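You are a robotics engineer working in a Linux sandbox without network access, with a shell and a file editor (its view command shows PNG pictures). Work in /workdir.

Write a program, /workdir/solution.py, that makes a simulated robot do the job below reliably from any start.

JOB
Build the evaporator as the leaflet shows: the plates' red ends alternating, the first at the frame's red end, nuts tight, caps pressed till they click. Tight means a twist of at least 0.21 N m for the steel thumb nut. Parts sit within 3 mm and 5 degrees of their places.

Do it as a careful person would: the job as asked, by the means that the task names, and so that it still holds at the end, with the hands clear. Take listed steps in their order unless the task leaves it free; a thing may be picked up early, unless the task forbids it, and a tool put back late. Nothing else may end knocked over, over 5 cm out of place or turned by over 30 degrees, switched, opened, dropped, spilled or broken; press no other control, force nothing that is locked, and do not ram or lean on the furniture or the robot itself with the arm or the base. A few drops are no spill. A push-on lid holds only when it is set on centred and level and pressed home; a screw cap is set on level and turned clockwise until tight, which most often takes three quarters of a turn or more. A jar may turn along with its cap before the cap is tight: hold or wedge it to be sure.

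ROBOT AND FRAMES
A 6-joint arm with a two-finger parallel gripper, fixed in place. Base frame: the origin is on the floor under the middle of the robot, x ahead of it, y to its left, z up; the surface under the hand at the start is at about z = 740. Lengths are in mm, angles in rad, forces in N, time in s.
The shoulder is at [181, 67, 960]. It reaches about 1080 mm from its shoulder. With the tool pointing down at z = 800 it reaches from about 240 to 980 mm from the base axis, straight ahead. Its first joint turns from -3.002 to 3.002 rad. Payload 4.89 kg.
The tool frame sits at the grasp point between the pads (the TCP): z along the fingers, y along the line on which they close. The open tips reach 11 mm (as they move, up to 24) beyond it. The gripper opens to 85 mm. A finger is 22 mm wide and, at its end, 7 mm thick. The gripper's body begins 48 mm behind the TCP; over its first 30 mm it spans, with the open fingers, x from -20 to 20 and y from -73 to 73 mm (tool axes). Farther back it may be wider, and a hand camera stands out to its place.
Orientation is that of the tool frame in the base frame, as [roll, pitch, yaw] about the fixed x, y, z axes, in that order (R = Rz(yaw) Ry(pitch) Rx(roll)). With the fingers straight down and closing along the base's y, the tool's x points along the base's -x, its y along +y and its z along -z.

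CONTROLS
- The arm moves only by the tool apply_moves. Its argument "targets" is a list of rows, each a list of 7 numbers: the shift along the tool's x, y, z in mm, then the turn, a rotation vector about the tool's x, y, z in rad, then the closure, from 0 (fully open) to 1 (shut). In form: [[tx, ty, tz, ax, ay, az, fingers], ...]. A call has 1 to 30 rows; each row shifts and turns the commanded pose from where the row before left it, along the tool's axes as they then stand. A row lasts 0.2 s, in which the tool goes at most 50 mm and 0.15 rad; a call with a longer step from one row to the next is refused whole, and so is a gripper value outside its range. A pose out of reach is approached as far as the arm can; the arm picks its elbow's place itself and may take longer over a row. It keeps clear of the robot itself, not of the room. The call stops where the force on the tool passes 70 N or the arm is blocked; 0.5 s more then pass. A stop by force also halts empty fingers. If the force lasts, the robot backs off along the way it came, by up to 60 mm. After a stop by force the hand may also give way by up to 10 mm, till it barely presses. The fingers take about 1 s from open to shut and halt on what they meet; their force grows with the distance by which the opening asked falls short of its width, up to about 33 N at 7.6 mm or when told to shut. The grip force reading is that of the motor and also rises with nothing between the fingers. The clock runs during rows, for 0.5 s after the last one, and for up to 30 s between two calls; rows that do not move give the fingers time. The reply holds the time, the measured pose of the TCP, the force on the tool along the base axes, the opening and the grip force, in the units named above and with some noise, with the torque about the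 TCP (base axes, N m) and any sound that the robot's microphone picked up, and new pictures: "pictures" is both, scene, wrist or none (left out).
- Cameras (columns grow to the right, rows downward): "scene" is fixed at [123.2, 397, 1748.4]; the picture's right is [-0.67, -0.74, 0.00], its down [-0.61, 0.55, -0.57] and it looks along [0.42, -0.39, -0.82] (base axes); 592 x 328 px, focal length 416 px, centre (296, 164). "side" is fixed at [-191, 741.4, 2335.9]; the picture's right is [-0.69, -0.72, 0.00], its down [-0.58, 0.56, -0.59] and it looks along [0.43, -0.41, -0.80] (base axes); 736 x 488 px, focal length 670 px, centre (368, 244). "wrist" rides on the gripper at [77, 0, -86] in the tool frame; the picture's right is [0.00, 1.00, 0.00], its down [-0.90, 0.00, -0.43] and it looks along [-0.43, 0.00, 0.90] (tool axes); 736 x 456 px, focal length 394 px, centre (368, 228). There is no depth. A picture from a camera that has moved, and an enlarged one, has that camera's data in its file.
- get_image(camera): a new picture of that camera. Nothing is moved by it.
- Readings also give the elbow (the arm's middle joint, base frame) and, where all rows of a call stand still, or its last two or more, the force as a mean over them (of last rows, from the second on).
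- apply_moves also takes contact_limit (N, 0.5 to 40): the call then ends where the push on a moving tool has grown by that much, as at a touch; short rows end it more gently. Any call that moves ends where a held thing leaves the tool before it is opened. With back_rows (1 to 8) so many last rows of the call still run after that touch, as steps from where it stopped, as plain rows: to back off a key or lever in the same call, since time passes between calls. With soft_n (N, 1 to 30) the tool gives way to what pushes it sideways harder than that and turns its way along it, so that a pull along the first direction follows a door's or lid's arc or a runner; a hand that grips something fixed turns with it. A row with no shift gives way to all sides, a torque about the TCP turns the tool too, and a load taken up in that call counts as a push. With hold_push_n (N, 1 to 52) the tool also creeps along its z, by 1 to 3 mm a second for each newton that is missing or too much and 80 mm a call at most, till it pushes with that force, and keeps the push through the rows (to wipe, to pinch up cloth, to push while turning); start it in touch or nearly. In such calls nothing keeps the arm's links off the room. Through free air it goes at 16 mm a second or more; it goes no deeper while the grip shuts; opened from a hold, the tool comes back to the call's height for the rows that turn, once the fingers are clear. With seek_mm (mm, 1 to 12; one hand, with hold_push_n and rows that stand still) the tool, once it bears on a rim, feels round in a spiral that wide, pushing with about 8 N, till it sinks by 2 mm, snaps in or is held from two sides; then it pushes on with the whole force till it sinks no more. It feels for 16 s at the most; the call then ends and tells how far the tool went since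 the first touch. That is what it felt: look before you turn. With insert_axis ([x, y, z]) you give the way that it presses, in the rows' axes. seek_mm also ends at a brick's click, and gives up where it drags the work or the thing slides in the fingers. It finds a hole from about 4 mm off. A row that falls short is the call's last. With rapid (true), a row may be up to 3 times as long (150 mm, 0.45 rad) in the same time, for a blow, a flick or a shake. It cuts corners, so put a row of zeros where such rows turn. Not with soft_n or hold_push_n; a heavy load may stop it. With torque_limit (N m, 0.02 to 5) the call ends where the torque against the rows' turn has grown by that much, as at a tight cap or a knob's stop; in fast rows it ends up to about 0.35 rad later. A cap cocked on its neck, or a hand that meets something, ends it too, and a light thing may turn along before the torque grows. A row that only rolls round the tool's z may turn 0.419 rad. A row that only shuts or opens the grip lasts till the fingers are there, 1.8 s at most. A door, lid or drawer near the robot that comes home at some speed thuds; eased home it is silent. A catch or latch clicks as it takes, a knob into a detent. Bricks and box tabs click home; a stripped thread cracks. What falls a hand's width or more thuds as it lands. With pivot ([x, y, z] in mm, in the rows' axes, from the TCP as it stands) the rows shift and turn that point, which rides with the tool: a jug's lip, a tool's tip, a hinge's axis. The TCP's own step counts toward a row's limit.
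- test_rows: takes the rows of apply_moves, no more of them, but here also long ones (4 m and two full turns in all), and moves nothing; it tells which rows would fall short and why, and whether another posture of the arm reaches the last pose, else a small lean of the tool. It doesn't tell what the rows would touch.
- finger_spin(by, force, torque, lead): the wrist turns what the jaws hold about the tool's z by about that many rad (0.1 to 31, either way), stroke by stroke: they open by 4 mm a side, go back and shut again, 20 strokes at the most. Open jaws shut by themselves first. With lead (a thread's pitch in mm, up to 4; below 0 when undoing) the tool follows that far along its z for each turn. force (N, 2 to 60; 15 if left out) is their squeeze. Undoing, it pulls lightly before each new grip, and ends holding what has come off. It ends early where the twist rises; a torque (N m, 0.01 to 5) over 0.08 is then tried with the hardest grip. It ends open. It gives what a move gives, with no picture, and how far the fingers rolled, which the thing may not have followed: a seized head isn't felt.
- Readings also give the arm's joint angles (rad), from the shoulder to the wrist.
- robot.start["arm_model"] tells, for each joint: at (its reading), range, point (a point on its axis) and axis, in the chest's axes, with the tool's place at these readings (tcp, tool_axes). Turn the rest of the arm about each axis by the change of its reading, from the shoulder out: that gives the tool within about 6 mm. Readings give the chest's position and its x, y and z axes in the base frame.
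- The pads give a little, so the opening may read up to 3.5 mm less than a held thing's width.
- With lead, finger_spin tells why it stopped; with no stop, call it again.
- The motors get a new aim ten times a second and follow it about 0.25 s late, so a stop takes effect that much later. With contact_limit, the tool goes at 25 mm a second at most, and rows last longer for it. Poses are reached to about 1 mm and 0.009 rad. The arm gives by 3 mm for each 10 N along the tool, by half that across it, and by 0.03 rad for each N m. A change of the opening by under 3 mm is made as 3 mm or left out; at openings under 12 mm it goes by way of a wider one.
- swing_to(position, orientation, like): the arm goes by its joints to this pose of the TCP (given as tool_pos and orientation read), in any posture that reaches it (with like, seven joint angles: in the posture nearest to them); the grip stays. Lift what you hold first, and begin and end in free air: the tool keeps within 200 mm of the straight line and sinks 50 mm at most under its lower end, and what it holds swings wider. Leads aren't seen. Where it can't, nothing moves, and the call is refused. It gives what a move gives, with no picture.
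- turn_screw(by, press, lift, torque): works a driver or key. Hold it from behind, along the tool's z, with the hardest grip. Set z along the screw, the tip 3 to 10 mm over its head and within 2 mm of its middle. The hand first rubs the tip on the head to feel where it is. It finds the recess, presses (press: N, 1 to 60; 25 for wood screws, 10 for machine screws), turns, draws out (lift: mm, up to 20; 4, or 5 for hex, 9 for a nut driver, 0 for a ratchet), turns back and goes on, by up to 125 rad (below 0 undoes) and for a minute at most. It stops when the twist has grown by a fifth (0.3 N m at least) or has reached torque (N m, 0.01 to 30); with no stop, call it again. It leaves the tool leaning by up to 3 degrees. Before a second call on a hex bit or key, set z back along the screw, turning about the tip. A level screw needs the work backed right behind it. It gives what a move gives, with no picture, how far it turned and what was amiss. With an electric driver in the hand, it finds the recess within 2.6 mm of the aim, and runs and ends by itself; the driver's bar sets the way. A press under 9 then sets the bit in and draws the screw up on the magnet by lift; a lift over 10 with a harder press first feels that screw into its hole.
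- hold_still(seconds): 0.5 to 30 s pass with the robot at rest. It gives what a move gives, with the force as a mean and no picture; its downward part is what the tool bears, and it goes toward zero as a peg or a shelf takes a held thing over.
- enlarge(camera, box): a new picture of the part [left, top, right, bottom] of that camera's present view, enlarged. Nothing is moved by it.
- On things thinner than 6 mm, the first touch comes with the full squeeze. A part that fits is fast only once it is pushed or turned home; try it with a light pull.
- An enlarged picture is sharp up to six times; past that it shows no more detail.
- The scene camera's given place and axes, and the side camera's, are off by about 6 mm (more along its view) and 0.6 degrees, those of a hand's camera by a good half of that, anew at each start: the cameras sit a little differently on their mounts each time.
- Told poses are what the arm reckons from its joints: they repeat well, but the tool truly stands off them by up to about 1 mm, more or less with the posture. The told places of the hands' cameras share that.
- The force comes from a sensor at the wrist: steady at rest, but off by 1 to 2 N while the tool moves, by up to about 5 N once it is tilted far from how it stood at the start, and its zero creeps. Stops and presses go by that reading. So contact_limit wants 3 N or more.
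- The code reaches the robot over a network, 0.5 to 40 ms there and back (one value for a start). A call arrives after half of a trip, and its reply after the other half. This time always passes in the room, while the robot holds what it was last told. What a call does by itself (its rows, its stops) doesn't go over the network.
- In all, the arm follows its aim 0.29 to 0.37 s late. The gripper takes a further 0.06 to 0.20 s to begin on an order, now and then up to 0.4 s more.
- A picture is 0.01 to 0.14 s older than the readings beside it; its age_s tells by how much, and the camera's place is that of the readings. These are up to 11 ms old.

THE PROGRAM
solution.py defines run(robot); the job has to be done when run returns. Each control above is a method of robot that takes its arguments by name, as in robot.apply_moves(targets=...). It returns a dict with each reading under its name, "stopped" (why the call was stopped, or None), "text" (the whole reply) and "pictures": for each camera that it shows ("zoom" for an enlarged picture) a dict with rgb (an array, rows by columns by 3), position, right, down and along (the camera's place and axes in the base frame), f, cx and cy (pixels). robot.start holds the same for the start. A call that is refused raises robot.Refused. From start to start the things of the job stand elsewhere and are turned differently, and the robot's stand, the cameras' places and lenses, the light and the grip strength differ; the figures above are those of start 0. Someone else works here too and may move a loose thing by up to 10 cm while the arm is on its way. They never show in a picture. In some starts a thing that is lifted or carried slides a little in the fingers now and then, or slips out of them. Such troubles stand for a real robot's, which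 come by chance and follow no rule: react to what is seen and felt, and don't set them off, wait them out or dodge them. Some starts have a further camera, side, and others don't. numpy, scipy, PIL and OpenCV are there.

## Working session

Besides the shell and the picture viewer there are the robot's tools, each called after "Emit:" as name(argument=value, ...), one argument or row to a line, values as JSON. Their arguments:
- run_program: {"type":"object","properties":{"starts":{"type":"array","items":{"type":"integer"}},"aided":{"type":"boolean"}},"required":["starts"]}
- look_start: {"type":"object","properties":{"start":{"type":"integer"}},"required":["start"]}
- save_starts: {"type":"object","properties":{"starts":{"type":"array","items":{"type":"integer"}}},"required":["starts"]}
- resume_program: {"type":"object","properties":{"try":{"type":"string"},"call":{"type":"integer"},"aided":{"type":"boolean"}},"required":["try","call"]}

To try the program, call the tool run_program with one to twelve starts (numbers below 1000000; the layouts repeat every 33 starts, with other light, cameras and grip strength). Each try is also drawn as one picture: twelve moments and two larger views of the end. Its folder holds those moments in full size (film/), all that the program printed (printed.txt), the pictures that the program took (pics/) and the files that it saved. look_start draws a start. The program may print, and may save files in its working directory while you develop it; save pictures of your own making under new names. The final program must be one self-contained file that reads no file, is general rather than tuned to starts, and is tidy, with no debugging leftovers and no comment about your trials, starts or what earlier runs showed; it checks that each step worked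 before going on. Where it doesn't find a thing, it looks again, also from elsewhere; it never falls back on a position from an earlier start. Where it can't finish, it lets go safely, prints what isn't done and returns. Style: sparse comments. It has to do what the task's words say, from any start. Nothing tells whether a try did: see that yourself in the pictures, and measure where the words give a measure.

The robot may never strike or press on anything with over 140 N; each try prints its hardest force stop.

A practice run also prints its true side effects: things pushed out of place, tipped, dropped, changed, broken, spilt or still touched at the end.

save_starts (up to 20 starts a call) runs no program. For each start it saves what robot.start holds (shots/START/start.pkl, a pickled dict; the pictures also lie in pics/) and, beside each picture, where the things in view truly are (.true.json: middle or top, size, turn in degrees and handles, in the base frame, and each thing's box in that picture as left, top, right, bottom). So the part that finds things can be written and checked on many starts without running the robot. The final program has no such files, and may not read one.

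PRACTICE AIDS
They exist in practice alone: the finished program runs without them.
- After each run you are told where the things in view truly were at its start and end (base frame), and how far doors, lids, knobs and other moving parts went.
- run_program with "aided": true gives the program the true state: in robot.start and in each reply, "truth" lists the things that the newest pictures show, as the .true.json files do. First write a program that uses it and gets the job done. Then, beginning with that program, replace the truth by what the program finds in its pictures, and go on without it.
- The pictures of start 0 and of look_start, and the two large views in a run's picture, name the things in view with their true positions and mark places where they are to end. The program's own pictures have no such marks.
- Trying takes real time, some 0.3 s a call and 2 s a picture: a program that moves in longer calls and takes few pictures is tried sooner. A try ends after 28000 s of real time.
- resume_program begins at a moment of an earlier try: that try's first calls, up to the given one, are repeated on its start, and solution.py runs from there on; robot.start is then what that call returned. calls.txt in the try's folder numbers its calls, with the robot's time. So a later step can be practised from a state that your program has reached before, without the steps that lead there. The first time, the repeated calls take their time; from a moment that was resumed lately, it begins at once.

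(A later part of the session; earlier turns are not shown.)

```bash
cd /workdir; wc -l src/*.py; cat src/a_arm.py
```

```text
  213 src/a_arm.py
  482 src/b_see.py
  810 src/c_job.py
 1505 total
"""Builds the plate evaporator: channel plates, pressure plate, thumb nuts and port caps."""
from contextlib import suppress
from functools import partial
from itertools import chain, permutations, product, takewhile

import cv2
import numpy as np
from scipy.ndimage import gaussian_filter1d
from scipy.spatial.transform import Rotation

TABLE = 740.0
UP = np.array([0.0, 0.0, 1.0])
FULL_GAP = 85.3


class Failed(Exception):
    pass


# ---------------------------------------------------------------- geometry

def vec(*a):
    return np.array(a, float)


def norm(v):
    return float(np.linalg.norm(v))


def unit(v):
    return v / np.maximum(np.linalg.norm(v, axis=-1, keepdims=True), 1e-9)


def rotv(v):
    return Rotation.from_rotvec(v).as_matrix()


def turn_of(R):
    return Rotation.from_matrix(R).as_rotvec()


def rotz(a):
    return rotv(a * UP)


def down(yaw, pitch=0.0):
    """Tool axes with the fingers down; the camera looks towards yaw, and pitch swings the tips that way."""
    return rotz(yaw) @ rotv([0, -pitch, 0]) @ np.diag([-1.0, 1.0, -1.0])


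class Pose:
    def __init__(self, t, R=np.eye(3)):
        self.t, self.R = np.array(t, float), R

    def __matmul__(self, other):
        return Pose(self.at(other.t), self.R @ other.R)

    def at(self, points):
        return np.asarray(points, float) @ self.R.T + self.t

    def inv(self):
        return Pose(-self.R.T @ self.t, self.R.T)

    def shifted(self, by):
        return Pose(self.t + by, self.R)

    @property
    def yaw(self):
        return float(np.arctan2(self.R[1, 0], self.R[0, 0]))


def flat(x, y, z, yaw=0.0):
    return Pose([x, y, z], rotz(yaw))


def tip_reach(gap):
    """How far the fingertips stand beyond the TCP at an opening."""
    return np.sqrt(57.15 ** 2 - (gap / 2 - 5.2) ** 2) - 33.1


# ---------------------------------------------------------------- the arm

class Arm:
    WRIST_BACK, WRIST_LINK, WRIST_SIDE, STRETCH, ROLL_LIMIT = 242.0, 100.0, 134.0, 813.0, 2.98

    def __init__(self, robot):
        self.robot, self.read = robot, robot.start
        chest = Pose(self.read["chest position"], np.array(self.read["chest axes"], float).T)
        self.base = chest.at(self.read["arm_model"]["point"][0])
        self.closure = float(np.clip(1 - self.gap / FULL_GAP, 0, 1))
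        self.aim = self.pose
        self.sounds = []

    @property
    def pose(self):
        return Pose(self.read["tool_pos"], Rotation.from_euler("xyz", self.read["orientation"]).as_matrix())

    @property
    def gap(self):
        return self.read["finger_gap"]

    def bearing(self, point):
        d = point - self.base
        return float(np.arctan2(d[1], d[0]))

    def wrist(self, point, z):
        """The wrist's centre, and the axes that the last joint's angle is counted from."""
        centre = point - self.WRIST_BACK * z
        a = self.bearing(centre) - np.arcsin(min(1.0, self.WRIST_SIDE / norm((centre - self.base)[:2])))
        side = vec(-np.sin(a), np.cos(a), 0)
        out = unit(np.cross(z, side))
        return centre, out, np.cross(out, z), side

    def roll(self, pose):
        _, out, across, _ = self.wrist(pose.t, pose.R[:, 2])
        return float(np.arctan2(pose.R[:, 0] @ across, -pose.R[:, 0] @ out))

    def rolled(self, point, z, roll):
        _, out, across, _ = self.wrist(point, z)
        x = across * np.sin(roll) - out * np.cos(roll)
        return Pose(point, np.column_stack([x, np.cross(z, x), z]))

    def forearm_end(self, pose):
        centre, out, _, side = self.wrist(pose.t, pose.R[:, 2])
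        return centre - self.WRIST_LINK * out - self.WRIST_SIDE * side

    def reaches(self, pose):
        d = self.forearm_end(pose) - self.base
        clear_of_body = norm(d[:2]) > 230 and -1.49 - 0.00079 * norm(d[:2]) < np.arctan2(d[1], d[0]) < 2.05
        return clear_of_body and norm(d) < self.STRETCH and abs(self.roll(pose)) < self.ROLL_LIMIT

    def note(self, reply):
        self.read = reply
        self.sounds += [str(v) for k, v in reply.items() if "sound" in k or "hear" in k]

    def clicked(self):
        return any(word in sound for sound in self.sounds for word in ("click", "snap"))

    def rows(self, rows, **options):
        """Runs rows; tells whether all of them ran in full."""
        rows = [[float(v) for v in row] for row in rows]
        for i in range(0, len(rows), 30):
            self.note(self.robot.apply_moves(targets=rows[i:i + 30], **options))
            if self.read["stopped"] or any(k.startswith("out of reach") for k in self.read):
                return False
        return True

    def pulled_in(self, pose):
        """The pose, brought towards the robot or round to its front as far as it takes to reach it."""
        inward = unit((self.base - pose.t) * [1, 1, 0])
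        nearer = (pose.shifted(d * way) for d in range(0, 320, 8) for way in (inward, np.cross(inward, UP)))
        return next((p for p in nearer if self.reaches(p)), pose)

    def path(self, start, goal, n):
        """Poses along a straight line, with the last joint turning evenly so that it stays in range."""
        z0, z1, r0, r1 = start.R[:, 2], goal.R[:, 2], self.roll(start), self.roll(goal)
        return [self.rolled(start.t + (goal.t - start.t) * s, unit(z0 + (z1 - z0) * s), r0 + (r1 - r0) * s)
                for s in np.arange(1, n) / n] + [goal]

    def leg(self, start, goal, step):
        n = int(max(1, np.ceil(norm(goal.t - start.t) / step)))
        while True:
            path = self.path(start, goal, n)
            steps = [a.inv() @ b for a, b in zip([start] + path, path)]
            rows = [[*s.t, *turn_of(s.R), self.closure] for s in steps]
            most = max(norm(row[3:6]) for row in rows)
            if most < 0.145:
                return rows
            n = max(n + 1, int(n * most / 0.145))

    def move(self, *goals, step=45.0, gap=None, rest=1, **options):
        if gap is not None:
            self.closure = float(np.clip(1 - gap / FULL_GAP, 0, 1))
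        start = self.aim
        rows = [row for a, b in zip((start,) + goals, goals) for row in self.leg(a, b, step)]
        done = self.rows(rows + [[0] * 6 + [self.closure]] * rest, **options)
        goal, now = goals[-1], self.pose
        if not done and "contact_limit" in options and len(goals) == 1:
            way = unit(goal.t - start.t)
            self.aim = Pose(start.t + way * (way @ (now.t - start.t)), goal.R)
        elif not done:
            self.aim = now
        elif options:
            self.aim = goal
        else:
            self.aim = Pose((goal.t + now.t) / 2, rotv(0.3 * turn_of(now.R @ goal.R.T)) @ goal.R)
        return done

    def settle(self, goal, **options):
        """Moves, and repeats the move until the reading agrees with the goal."""
        for slack in (0.4, 0.5, 0.6, 0.7, 0.8, 0.9):
            if not self.move(goal, **options):
                return False
            now = self.pose
            if norm((now.t - goal.t)[:2]) < slack and abs(turn_of(now.R @ goal.R.T)[2]) < 0.0055:
                break
        return True

    def grip(self, gap):
        self.closure = float(np.clip(1 - gap / FULL_GAP, 0, 1))
        self.rows([[0] * 6 + [self.closure]] * 2)

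    def twist(self, angle, **options):
        """Rolls the tool round its own z."""
        n = int(np.ceil(abs(angle) / 0.4))
        done = self.rows([[0, 0, 0, 0, 0, angle / n, self.closure]] * n, **options)
        self.aim = self.aim @ Pose([0, 0, 0], rotz(angle)) if done else self.pose
        return done

    def seek(self):
        """Feels round for a hole straight below, and pushes down into it."""
        self.rows([[0] * 6 + [self.closure]] * 2, hold_push_n=8, seek_mm=4, insert_axis=(-self.pose.R[2]).tolist())
        self.aim = self.pose
```

```bash
cd /workdir; cat src/b_see.py
```

```text
# ---------------------------------------------------------------- the parts' edges

BLUE, RED, YELLOW, DARK, BEAD, ANY, STEEL = range(7)
SHADES = {BLUE: (-1, 0, 1), RED: (1, -1, 0), YELLOW: (0, 1, -1), DARK: (-1 / 3,) * 3, STEEL: (1, 0, -1)}
LEAST_STEP = vec(0.12, 0.12, 0.12, 0.12, 0.15, 0.05, 0.12)


def samples(points, tangents, kind, low, fillet):
    """Rows of: point, the point that counts instead where its wall faces the camera (NaN: none), tangent, fillet, kind."""
    return np.column_stack([points, low, tangents, np.tile([fillet, kind], (len(points), 1))])


def line(a, b, z, kind, n, wall=0.0, fillet=0.0):
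    """An edge that has its colour on the left."""
    a, b = vec(*a, z), vec(*b, z)
    points = a + np.outer((np.arange(n) + 0.5) / n, b - a)
    return samples(points, np.tile(unit(b - a), (n, 1)), kind, points - wall * UP, fillet)


def ring(x, y, z, radius, kind, n, wall=0.0, flare=0.0, hole=False):
    a = (np.arange(n) + 0.5) * 2 * np.pi / n
    out = np.column_stack([np.cos(a), np.sin(a), 0 * a])
    points = vec(x, y, z) + radius * out
    return samples(points, np.cross(UP, out) * (-1 if hole else 1), kind, points + flare * out - wall * UP, 0)


def roller(y, z, radius, half, kind, n):
    """The edges of a cylinder that lies along y; of a coloured one, only the outline."""
    a = np.linspace(-1, 1, n + 2)
    out = np.column_stack([np.sin(a), 0 * a, np.cos(a)])
    ends = [samples(vec(0, y + s * half, z) + radius * out, np.cross(out, [0, s, 0]), kind,
                    vec(0, y + s * half, z) + radius * out * (1 if kind == ANY else -1), 0) for s in (-1, 1)]
    sides = [line((0, y + s - s * half), (0, y + s * half - s), z, kind, n, fillet=radius) for s in (-1, 1)]
    return np.vstack(ends + sides)


def box(low, high):
    return vec(*low), vec(*high)


STUDS = [(-33, -46), (33, 46), (33, -46), (-33, 46)]
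PINS = [(-91, 0), (91, 0)]
PORTS = [(69, -13.5), (69, 13.5), (-69, -13.5), (-69, 13.5)]
RACK, BED, PIN_TOP, STUD_TOP, PLATE_PITCH = 14.0, 24.0, 73.5, 81.0, 4.0
COVER_TOP, HANDLE_TOP, PORT_TOP = 6.0, 26.0, 32.0
STACK_TOP = BED + 8 * PLATE_PITCH
LEAFLET_WIDTH = 425.0


def frame_edges():
    rim = dict(wall=7.6, fillet=1.5)
    return np.vstack([line((-114, -58), (100, -58), 12.9, BLUE, 50, **rim),
                      line((100, 58), (-114, 58), 12.9, BLUE, 50, **rim),
                      line((-118.1, 56), (-118.1, -56), 12.9, BLUE, 56, **rim),
                      line((118.3, -56), (118.3, 56), 12.9, RED, 36, **rim),
                      line((103.75, -56), (103.75, -32), 14.4, BLUE, 10), line((103.75, 32), (103.75, 56), 14.4, BLUE, 10)]
                     + [ring(x, y, STUD_TOP, 3.15, ANY, 20, wall=np.nan) for x, y in STUDS])


def plate_edges():
    edges = [line((-76, -25.2), (76, -25.2), 3, BEAD, 40), line((50, 25.1), (-50, 25.1), 3, BEAD, 28),
             line((83.5, 26), (83.5, 8), 3.7, RED, 8), line((83.5, -8), (83.5, -26), 3.7, RED, 8),
             line((100, 8), (100, 21), 3.7, RED, 6, wall=3), line((100, -21), (100, -8), 3.7, RED, 6, wall=3)]
    for s in (-1, 1):
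        edges += [line((s * 80.9, -21), (s * 80.9, -7), 3, BEAD, 8), line((s * 55.1, 22), (s * 62.9, 2), 3, BEAD, 8),
                  line((s * 67, -1.4), (s * 77, -2.6), 3, BEAD, 5), ring(s * 68.9, 13.4, 3, 9.77, BEAD, 24)]
    return np.vstack(edges)


def cover_edges():
    corners = [(-105, -57), (105, -57), (105, 57), (-105, 57)]
    return np.vstack([line(a, b, COVER_TOP, BLUE, int(norm(vec(*a) - b) / 4), wall=np.nan)
                      for a, b in zip(corners, corners[1:] + corners)]
                     + [ring(x, y, PORT_TOP, 5.5, DARK, 24) for x, y in PORTS])


FIXED = 1e5
# How firmly a fit holds on to: shift x, y, z; turn x, y, z; the swell of all edges by blur or glare.
LEVEL = vec(0.02, 0.02, FIXED, FIXED, FIXED, 1, FIXED)
RAISED = vec(0.02, 0.02, 1, FIXED, FIXED, 1, FIXED)
TILTED = vec(0.02, 0.02, 0.05, 2, 2, 1, FIXED)
ROUND = vec(0.02, 0.02, FIXED, FIXED, FIXED, FIXED, 2)
CENTRED = vec(0.02, 0.02, FIXED, FIXED, FIXED, FIXED, FIXED)
PINCHED = vec(0.02, 0.02, 0.05, FIXED, 2, 1, FIXED)
SLIDING = vec(2, 2, 0.02, FIXED, FIXED, FIXED, 2)
STILL = np.full(7, FIXED)
WIDE, NEAR = (9, 6, 4, 2.5, 1.5, 1.2), (4, 2.5, 1.5, 1.2)


class Part:
    """A kind of part; its origin is the middle of its underside, and x points to its red end."""

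    def __init__(self, name, edges, size, hold, count=1, width=0.0, opening=0.0, tips=0.0, waist=0.0):
        self.name, self.edges, self.height, self.hold, self.count = name, edges, size[2], hold, count
        self.box = box((-size[0] / 2, -size[1] / 2, 0), (size[0] / 2, size[1] / 2, size[2]))
        self.corners = np.array(list(product(*zip(*self.box))))
        self.small, self.round, self.span = size[0] < 50, size[0] == size[1], max(20.0, 0.6 * size[1])
        # Its width between the pads, their opening on the way in, the heights of their tips and of the hold.
        self.width, self.opening, self.tips, self.waist = width, opening, tips, waist


FRAME = Part("frame", frame_edges(), (240, 120, 14), TILTED)
PLATE = Part("channel plate", plate_edges(), (200, 56, 4), TILTED, 8, width=56, opening=70, tips=-2.5, waist=1.5)
COVER = Part("pressure plate", cover_edges(), (210, 114, 6), TILTED, width=12, opening=34, tips=8.5, waist=15)
NUT = Part("nut", ring(0, 0, 15, 4.3, DARK, 32), (28, 28, 15), ROUND, 4, width=27.5, opening=46, tips=2.5, waist=10)
CAP = Part("cap", ring(0, 0, 17.5, 10.85, YELLOW, 48, wall=17, flare=0.4), (22, 22, 18), ROUND, 4,
           width=21.6, opening=40, tips=9, waist=14)
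LYING_NUT = Part("lying nut", np.vstack([roller(-2.5, 13.6, 13.6, 5, ANY, 10), roller(5, 13.6, 8.3, 2.5, ANY, 5)]),
                 (28, 15, 28), LEVEL, width=15, opening=35, tips=6, waist=14)
LYING_CAP = Part("lying cap", roller(0, 10.6, 10.6, 8.8, YELLOW, 10), (22, 18, 22), LEVEL,
                 width=18, opening=31, tips=4, waist=11)
LEANING = Part("leaning nut or cap", None, (28, 28, 22), None, width=16, opening=44, tips=4, waist=12)
FAMILY = {part: kinds for kinds in [(PLATE,), (COVER,), (NUT, LYING_NUT), (CAP, LYING_CAP)] for part in kinds}
STUD_EDGES = ring(0, 0, STUD_TOP - 2, 4, STEEL, 40, wall=np.nan)
PORT_EDGES = ring(0, 0, STACK_TOP + PORT_TOP - 0.5, 5.5, DARK, 32)
NUT_RIM = ring(0, 0, 15, 13.45, ANY, 56, wall=np.nan)
NUT_FACE = np.vstack([NUT_RIM, ring(0, 0, 15, 4.3, ANY, 24, hole=True)])


def finger_boxes(gap):
    y, z = gap / 2, tip_reach(gap)
    one = [((-12, y - 0.5, z - 40), (12, y + 8.5, z + 0.5)), ((-15, y + 2, z - 80), (15, y + 19, z - 8)),
           ((-21, y - 8, -60), (21, y + 26, z - 42)), ((-15, y, -70), (15, 75, z - 52))]
    return [box(lo, hi) for lo, hi in one] + [box((lo[0], -hi[1], lo[2]), (hi[0], -lo[1], hi[2])) for lo, hi in one]


# ---------------------------------------------------------------- pictures

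def camera_of(picture):
    axes = np.array([picture["right"], picture["down"], picture["along"]], float).T
    return Pose(picture["position"], Rotation.from_matrix(axes).as_matrix())


class View:
    """A picture of the hand camera, which is told to sit at `eye` on the tool and truly sits off that by `mount`."""

    def __init__(self, picture, eye, mount, gap, screens):
        self.f, self.centre = picture["f"], vec(picture["cx"] - 0.5, picture["cy"] - 0.5)
        self.told = camera_of(picture)
        self.tool = self.told @ eye.inv()
        self.screens = [(self.tool, b) for b in finger_boxes(gap)] + screens
        self.remount(mount)
        rgb = picture["rgb"].astype(np.float32)
        grey = rgb[(np.ptp(rgb, axis=2) < 0.3 * rgb.mean(2)) & (rgb.mean(2) > 70) & (rgb.max(2) < 250)]
        white = np.median(grey[grey.sum(1) >= np.median(grey.sum(1))], 0) if len(grey) > 2000 else vec(1, 1, 1)
        self.rgb = rgb / (150 * white / white.mean()).astype(np.float32)

    def sample(self, kind, uv):
        """At a grid of pixels, the shade in which a kind of edge stands out."""
        rgb = cv2.remap(self.rgb, uv.astype(np.float32), None, cv2.INTER_LINEAR, borderMode=cv2.BORDER_REPLICATE)
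        if kind == ANY:
            return np.log(rgb + 0.15)
        return -np.log(rgb.mean(2) + 0.15) if kind == BEAD else rgb @ np.float32(SHADES[kind])

    def remount(self, mount):
        self.camera = self.told @ Pose(mount[:3], rotv(mount[3:]))

    def pixels(self, points):
        p = self.camera.inv().at(points)
        return self.f * p[..., :2] / np.maximum(p[..., 2:], 1) + self.centre

    def rays(self, uv):
        uv = np.asarray(uv, float)
        return np.concatenate([(uv - self.centre) / self.f, np.ones(uv.shape[:-1] + (1,))], -1) @ self.camera.R.T

    def on_level(self, uv, z):
        d = self.rays(uv)
        return self.camera.t + d * (z - self.camera.t[2]) / np.minimum(d[..., 2:], -0.05)

    def in_line(self, a, b, within):
        """Whether two points lie on much the same line of sight."""
        return norm(np.subtract(*self.on_level(self.pixels([a, b]), TABLE))) < within

    def inside(self, uv):
        h, w = self.rgb.shape[:2]
        return ((uv > 1) & (uv < [w - 2, h - 2])).all(-1)

    def shows(self, points, screens=()):
        """Which points lie in the picture with no known box in front of them."""
        points = np.atleast_2d(points)
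        seen = self.inside(self.pixels(points))
        for pose, (low, high) in [*self.screens, *screens]:
            local = pose.inv()
            eye = local.at(self.camera.t)
            way = local.at(points) - eye + 1e-9
            a, b = (low - eye) / way, (high - eye) / way
            seen &= np.maximum(np.minimum(a, b).max(1), 0) > np.minimum(np.maximum(a, b).min(1), 1)
        return seen

    def outline(self, edges, pose):
        """Edges as they show from here: their points, the ways along and across them, and which of them count."""
        P, T = pose.at(edges[:, :3]), edges[:, 6:9] @ pose.R.T
        facing = (np.cross(T, pose.R[:, 2]) * (self.camera.t - P)).sum(1) > 0
        usable = ~facing | np.isfinite(edges[:, 5])
        P = np.where((facing & usable)[:, None], pose.at(edges[:, 3:6]), P)
        out = unit(np.cross(T, self.camera.t - P))
        return P + out * edges[:, 9:10], T, out, usable

    def match(self, edges, pose, reach, screens=()):
        """Looks across each edge for its like. Gives the model points, the normals of the planes through the
        camera and the edges found, which were found, which should show, and a pixel's size."""
        eye, kind = self.camera.t, edges[:, 10].astype(int)
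        P, T, out, usable = self.outline(edges, pose)
        pixel = float(np.median(np.linalg.norm(P - eye, axis=1))) / self.f
        step, blur = pixel / 2, max(0.9 * pixel, reach / 8)
        k = int((reach + 3 * max(blur, 1)) / step)
        s = np.arange(-k, k + 1) * step
        uv = self.pixels(P[:, None] + out[:, None] * s[:, None])
        shown = usable & self.inside(uv).all(1) & self.shows(P + out, screens) & self.shows(P - out, screens)
        score = np.zeros(uv.shape[:2])
        for c in np.unique(kind):
            i = kind == c
            cut = self.sample(c, uv[i]).astype(float)
            if c == BEAD:
                sigma = max(blur, 0.9) / step
                score[i] = -2 * sigma ** 2 * gaussian_filter1d(cut, sigma, axis=1, order=2, mode="nearest")
            else:
                slope = -2.5 * blur / step * gaussian_filter1d(cut, blur / step, axis=1, order=1, mode="nearest")
                score[i] = np.sqrt((slope ** 2).mean(2)) if c == ANY else slope
        rows = np.arange(len(P))
        peak = np.zeros(score.shape, bool)
        peak[:, 1:-1] = (score[:, 1:-1] >= score[:, :-2]) & (score[:, 1:-1] > score[:, 2:])
        peak &= (np.abs(s) <= reach) & (score > LEAST_STEP[kind, None])
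        j = np.argmax(np.where(peak, score * (1 - 0.4 * (s / reach) ** 2), -1), 1).clip(1, 2 * k - 1)
        a, b, c = score[rows, j - 1], score[rows, j], score[rows, j + 1]
        offset = s[j] + step * np.clip(0.5 * (a - c) / np.minimum(a - 2 * b + c, -1e-9), -1, 1)
        normal = unit(np.cross(T, eye - P - out * offset[:, None]))
        return P, normal, shown & peak.any(1), shown, pixel


def solve(J, miss, scale, hold, held=0.0):
    """A robust least-squares step; `hold` ties each unknown to where it was at first, `held` ago."""
    x = np.zeros(J.shape[1])
    for spread in (4, 2, 1, 1):
        w = 1 / (1 + ((miss + J @ x) / (spread * scale)) ** 2)
        x = -np.linalg.solve(J.T @ (J * w[:, None]) + np.diag(hold ** 2), J.T @ (w * miss) + hold ** 2 * held)
    return x


def pose_terms(pose, P, normal):
    local = normal @ pose.R
    return np.hstack([local, np.cross(pose.inv().at(P), local)])


class Fit:
    """The pose at which some edges best match a view, and the share of the visible ones that agree."""

    def __init__(self, edges, pose, view, hold, reaches=NEAR, screens=()):
        moved = np.zeros(7)
        for reach in reaches:
            pixel = norm(pose.t - view.camera.t) / view.f
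            P, normal, found, shown, pixel = view.match(edges, pose, max(reach, 1.6 * pixel), screens)
            J = np.column_stack([pose_terms(pose, P, normal), np.ones(len(P))])[found]
            miss = (normal * (P - view.camera.t)).sum(1)[found]
            x = solve(J, miss, max(reach / 5, pixel / 3), hold, moved)
            pose, moved = pose @ Pose(x[:3], rotv(x[3:6])), moved + np.r_[x[:6], 0]
        agree = np.abs(miss + J @ x) < max(0.45, 0.7 * pixel)
        self.pose, self.count, self.share = pose, int(agree.sum()), agree.sum() / max(shown.sum(), 1)
        self.firmness = float(np.linalg.eigvalsh(J[agree, :2].T @ J[agree, :2])[0])

    def good(self, share=0.6, firmness=5.0):
        return self.share >= share and self.firmness >= firmness


def refit(part, pose, view, share, reaches=NEAR):
    """A part's pose near where it is thought to be, or None; a nut whose bore glints is known by its rim."""
    fits = (Fit(edges, pose, view, part.hold, reaches) for edges in [part.edges] + [NUT_FACE] * (part is NUT))
    return next((fit.pose for fit in fits if fit.good(share, 4)), None)


def calibrate(views, pose):
    """The hand camera's true place on its mount and the frame's pose, from several views of the frame.
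    The frame may tilt a little, as the arm's reckoning does."""
    mount, hold = np.zeros(6), vec(0.3, 0.3, 0.3, 60, 60, 60, 0.02, 0.02, FIXED, 30, 30, 1)
    for reach in (9, 7, 5, 3, 2, 1.5, 1.2):
        J, miss = [], []
        for view in views:
            view.remount(mount)
            P, normal, found, _, _ = view.match(FRAME.edges, pose, reach)
            J.append(np.hstack([-pose_terms(view.camera, P, normal), pose_terms(pose, P, normal)])[found])
            miss.append((normal * (P - view.camera.t)).sum(1)[found])
        x = solve(np.vstack(J), np.concatenate(miss), reach / 4, hold, np.r_[mount, np.zeros(6)])
        mount, pose = mount + x[:6], pose @ Pose(x[6:9], rotv(x[9:]))
    return mount, pose


# ---------------------------------------------------------------- finding parts

def patches(view, colour, z):
    """Patches of a colour, laid on the level z: middle, length, width, and the heading of the long side."""
    r, g, b = cv2.split(cv2.GaussianBlur(view.rgb, (0, 0), 0.7))
    mask = {"red": (r > 1.45 * g) & (r - g > 0.15), "blue": (b > 1.4 * r) & (b - r > 0.12) & (b > 1.1 * g),
            "yellow": (g > 1.7 * b) & (g - b > 0.2) & (g > 0.72 * r), "brass": (r > 1.2 * b) & (r - b > 0.1)}[colour]
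    for contour in cv2.findContours(mask.astype(np.uint8), cv2.RETR_EXTERNAL, cv2.CHAIN_APPROX_NONE)[0]:
        if len(contour) >= 12:
            points = view.on_level(contour[:, 0], z)[:, :2].astype(np.float32)
            middle, (length, width), angle = cv2.minAreaRect(points)
            yield vec(*middle, z), max(length, width), min(length, width), np.radians(angle + 90 * (width > length))


def heading_across(a, b):
    return np.arctan2(*(a - b)[1::-1]) + np.pi / 2


def guess_frames(view):
    for middle, length, width, heading in patches(view, "red", TABLE + 12):
        if 50 < length < 135 and width < 34:
            for side in (-1, 1):
                for slide in [0] if length > 110 else [length / 2 - 60, 60 - length / 2]:
                    yield flat(*middle[:2], TABLE, heading + side * np.pi / 2) @ Pose([-112, slide, 0])


def guess_plates(view):
    for z in (TABLE + RACK, TABLE):
        tabs = [p[0] for p in patches(view, "red", z + 3.7) if 13 < p[1] < 30 and p[2] > 8]
        for a, b in permutations(tabs, 2):
            if 29 < norm(a - b) < 39:
                yield flat(*(a + b)[:2] / 2, z, heading_across(a, b)) @ Pose([-91.5, 0, 0])


def guess_covers(view):
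    for middle, length, width, heading in patches(view, "blue", TABLE + COVER_TOP):
        if 150 < length < 235 and 90 < width < 135:
            for slide in [0] if length > 200 else [length / 2 - 105, 105 - length / 2]:
                yield flat(*middle[:2], TABLE, heading) @ Pose([slide, 0, 0])


def guess_aslant(part, view, known):
    """Ways in which a fallen plate may lie, from a pair of its red tabs or of its ports that no known one has."""
    colour, mark = ("red", vec(91.5, 17, 3.7)) if part is PLATE else ("brass", vec(69, 13.5, PORT_TOP))
    taken = [view.pixels(pose.at(mark * [x, y, 1])) for pose in known for x in (-1, 1) for y in (-1, 1)]
    eye, span = view.camera.t, 2 * mark[1]
    rays = [p[0] - eye for p in patches(view, colour, TABLE) if 12 < p[1] < 48 and p[2] > 0.35 * p[1]
            and all(norm(view.pixels(p[0]) - uv) > 10 for uv in taken)]
    for (a, b), roll in product(permutations(rays, 2), np.arange(-0.9, 1, 0.3)):
        rise = b * span * np.sin(roll) / b[2]
        depth = max(np.roots([(b - a) @ (b - a), 2 * (b - a) @ rise, rise @ rise - span ** 2]).real)
        middle, y = eye + (depth * (a + b) + rise) / 2, unit(depth * (b - a) + rise)
        if -15 < middle[2] - mark[2] - TABLE < 110 and view.shows(middle)[0]:
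            x = unit(np.cross(y, UP))
            for pitch in np.arange(-0.5, 0.55, 0.1):
                R = np.column_stack([x, y, np.cross(x, y)]) @ rotv([0, pitch, 0])
                pose = Pose(middle - R @ (mark * [1, 0, 1]), R)
                if -20 < pose.at(part.corners)[:, 2].min() - TABLE < 90:
                    yield pose


def guess_caps(view, z):
    """Yellow patches of a cap's size, and both ends of longer ones."""
    for middle, length, width, heading in patches(view, "yellow", z + 9):
        if 16 < width < 45 and length < 75:
            for slide in [0] if length < 36 else [0, length / 2 - 13, 13 - length / 2]:
                yield flat(*middle[:2], z).shifted(slide * rotz(heading)[:, 0])


def guess_nuts(view, z, screens, lying=False):
    """Dark spots of a bore's size in an even grey ring; for lying nuts, grey patches that glint and stand alone."""
    h, w = view.rgb.shape[:2]
    corners = view.on_level([[0, 0], [w, 0], [0, h], [w, h]], z)[:, :2]
    low = np.maximum(corners.min(0), view.camera.t[:2] - 550)
    high = np.minimum(corners.max(0), view.camera.t[:2] + 550)
    x, y = np.meshgrid(np.arange(low[0], high[0]), np.arange(low[1], high[1]))
    uv = view.pixels(np.dstack([x, y, np.full(x.shape, z + NUT.height)]))
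    dark, tint = view.sample(BEAD, uv), np.ptp(view.sample(ANY, uv), axis=2)
    radius = np.hypot(*np.mgrid[-24:25, -24:25])

    def mean(image, inner, outer):
        kernel = ((radius >= inner) & (radius <= outer)).astype(np.float32)
        return cv2.filter2D(image, -1, kernel / kernel.sum())

    if lying:
        detail = np.abs(mean(dark, 0, 1) - mean(dark, 0, 4)).clip(0, 0.1)
        score = 6 * (cv2.GaussianBlur(detail, (0, 0), 6) - mean(detail, 19, 24))
    else:
        around = mean(dark, 6.5, 11)
        score = mean(dark, 0, 3.3) - around - 1.5 * np.sqrt(np.maximum(mean(dark ** 2, 6.5, 11) - around ** 2, 0))
    score *= view.inside(uv) * (mean(tint, 6.5, 11) < 0.25)
    rows, cols = np.nonzero((score > 0.08) & (score == cv2.dilate(score, np.ones((15, 15), np.uint8))))
    poses = [flat(x[rows[i], cols[i]], y[rows[i], cols[i]], z) for i in np.argsort(-score[rows, cols])]
    return [pose for pose in poses if view.shows(pose.t + NUT.height * UP, screens)[0]]


def distinct(part, fits, view):
    """The poses of the good fits, the surest first, without those that stand for the same part."""
    kept = []
    for fit in sorted(fits, key=lambda f: -f.count - 10 * (f.pose.t[2] > TABLE + RACK / 2)):
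        if fit.good() and fit.count > 0.33 * len(part.edges) and not any(view.in_line(fit.pose.t, p.t, 18) for p in kept):
            kept.append(fit.pose)
    return kept


def find_plates(part, view, fallen=False, known=()):
    """The frames or plates of a kind in a view: flat ones, and where one has fallen also slanted ones."""
    guesses = {FRAME: guess_frames, PLATE: guess_plates, COVER: guess_covers}[part](view)
    rough = [Fit(part.edges, pose, view, LEVEL, WIDE) for pose in guesses]
    fits = [Fit(part.edges, fit.pose, view, RAISED if part is PLATE else TILTED) for fit in rough if fit.good(0.2)]
    if fallen:
        sure = [*known, *(fit.pose for fit in fits if fit.good(0.88))]
        rough = [Fit(part.edges, pose, view, TILTED, WIDE[:3]) for pose in guess_aslant(part, view, sure)]
        best = sorted(rough, key=lambda fit: -fit.count)[:16]
        fits += [fit for fit in (Fit(part.edges, fit.pose, view, TILTED, WIDE[1:]) for fit in best) if fit.good(0.7)]
    return distinct(part, fits, view)


def upside_down(part, pose, view):
    """Whether the top of a nut or cap shows a sharp ring: the nut's boss or the cap's mouth."""
    radius = 8.5 if part is NUT else 7.0
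    a, r = np.meshgrid(np.arange(0, 6.28, 0.35 / radius), radius + 0.35 * np.arange(-6, 7))
    uv = view.pixels(pose.at(np.dstack([r * np.cos(a), r * np.sin(a), 0 * a + part.height])))
    face = cv2.GaussianBlur(view.sample(BEAD, uv), (0, 0), 0.8)
    across, along = (np.abs(slope[2:-2]).max(0) for slope in np.gradient(face))
    return np.mean(across - 1.5 * along) > 0.012


def is_grey(pose, view):
    """Whether the wheel of a lying nut is without colour."""
    uv = view.pixels(pose.at([[(x, y, 26) for x in (-7, -3, 3, 7)] for y in (-5, -2.5, 0)]))
    return np.median(np.ptp(view.sample(ANY, uv), axis=2)) < 0.2


def sweep(part, pose, view):
    """The shifts and turns of a lying part at which most of its edges show, be they strong or faint."""
    shifts, turns = np.mgrid[-12:12.1:0.8, -12:12.1:0.8, 0:1].reshape(3, -1).T, np.arange(0, 6.28, 0.2)
    moves = (view.pixels(pose.t + shifts) - view.pixels(pose.t))[:, None]
    shade = np.log(view.rgb.mean(2) + 0.15) if part is LYING_NUT else view.rgb @ np.float32(SHADES[YELLOW]) / 4
    shade, scores = cv2.GaussianBlur(shade, (0, 0), 0.8), []
    for turn in turns:
        P, T, out, _ = view.outline(part.edges, pose @ flat(0, 0, 0, turn))
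        across, along = (np.abs(np.subtract(*(cv2.remap(shade, np.float32(view.pixels(P + s * way) + moves), None, 1)
                                              for s in (-0.8, 0.8)))) for way in (out, T))
        score = (across - along).clip(-0.02, 0.05).mean(1).reshape(31, 31)
        scores.append((score * (score == cv2.dilate(score, np.ones((5, 5), np.uint8)))).ravel())
    best = np.unravel_index(np.argsort(scores, axis=None)[-16:], np.shape(scores))
    return [(pose @ flat(0, 0, 0, turns[i])).shifted(shifts[k]) for i, k in zip(*best)]


def find_small(part, view, z, screens, possible):
    """The nuts or caps on a level, at places that are possible: standing either way up, or lying."""
    guesses = guess_caps(view, z) if CAP in FAMILY[part] else guess_nuts(view, z, screens, part is LYING_NUT)
    guesses = list(filter(possible, guesses))
    if part is CAP:
        fits = [Fit(CAP.edges, pose, view, ROUND, WIDE[1:], screens) for pose in guesses]
    elif part is NUT:
        fits = [Fit(NUT.edges, pose, view, ROUND, NEAR[1:], screens) for pose in guesses[:30]]
        fits = [fit for fit in fits if fit.good(0.9) and (
            Fit(NUT_RIM, fit.pose, view, STILL, [1.6]).share > 0.3 or upside_down(NUT, fit.pose, view))]
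    else:
        fits = [Fit(part.edges, pose, view, LEVEL, NEAR[1:], screens)
                for guess in guesses[:8] for pose in sweep(part, guess, view)]
        fits = [fit for fit in fits if part is LYING_CAP or is_grey(fit.pose, view)]
    return distinct(part, fits, view)


def find_leaflet(first, second):
    """The standing leaflet, as a list of one box or none, from the print that two views have in common."""
    sift = cv2.SIFT_create(contrastThreshold=0.02)
    (keys, looks), (keys2, looks2) = (
        sift.detectAndCompute(cv2.convertScaleAbs(v.rgb.mean(2), alpha=150), None) for v in (first, second))
    if min(len(keys), len(keys2)) < 30:
        return []
    pairs = [m for m, n in cv2.BFMatcher().knnMatch(looks, looks2, k=2) if m.distance < 0.85 * n.distance]
    a = unit(first.rays(np.reshape([keys[m.queryIdx].pt for m in pairs], (-1, 2))))
    b = unit(second.rays(np.reshape([keys2[m.trainIdx].pt for m in pairs], (-1, 2))))
    across, base = np.cross(a, b), second.camera.t - first.camera.t
    depth = (np.cross(base, b) * across).sum(1) / ((across ** 2).sum(1) + 1e-12)
    points = first.camera.t + a * depth[:, None]
    points = points[(np.abs(unit(across) @ base) < 3) & (depth > 80) & (depth < 900) & (points[:, 2] > TABLE + 30)]
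    best = points[:0]
    for p, q, r in np.random.default_rng(0).choice(points, (400, 3)) if len(points) >= 20 else []:
        normal = unit(np.cross(q - p, r - p))
        near = points[np.abs((points - p) @ normal) < 5]
        if norm(normal[:2]) > 0.5 and len(near) > len(best):
            best = near
    if len(best) < 20:
        return []
    normal = np.linalg.svd(best - best.mean(0), full_matrices=False)[2][2]
    normal *= np.sign(normal @ (first.camera.t - best[0]))
    along = unit(np.cross(UP, normal))
    pose = Pose(best.mean(0), np.column_stack([along, np.cross(normal, along), normal]))
    x, y, _ = np.sort(pose.inv().at(best), axis=0).T
    margin = np.clip(LEAFLET_WIDTH - (x[-2] - x[1]), 20, 60)
    return [(pose, box((x[1] - margin, (TABLE - pose.t[2]) / pose.R[2, 1], -120), (x[-2] + margin, y[-2] + 25, 2)))]
```

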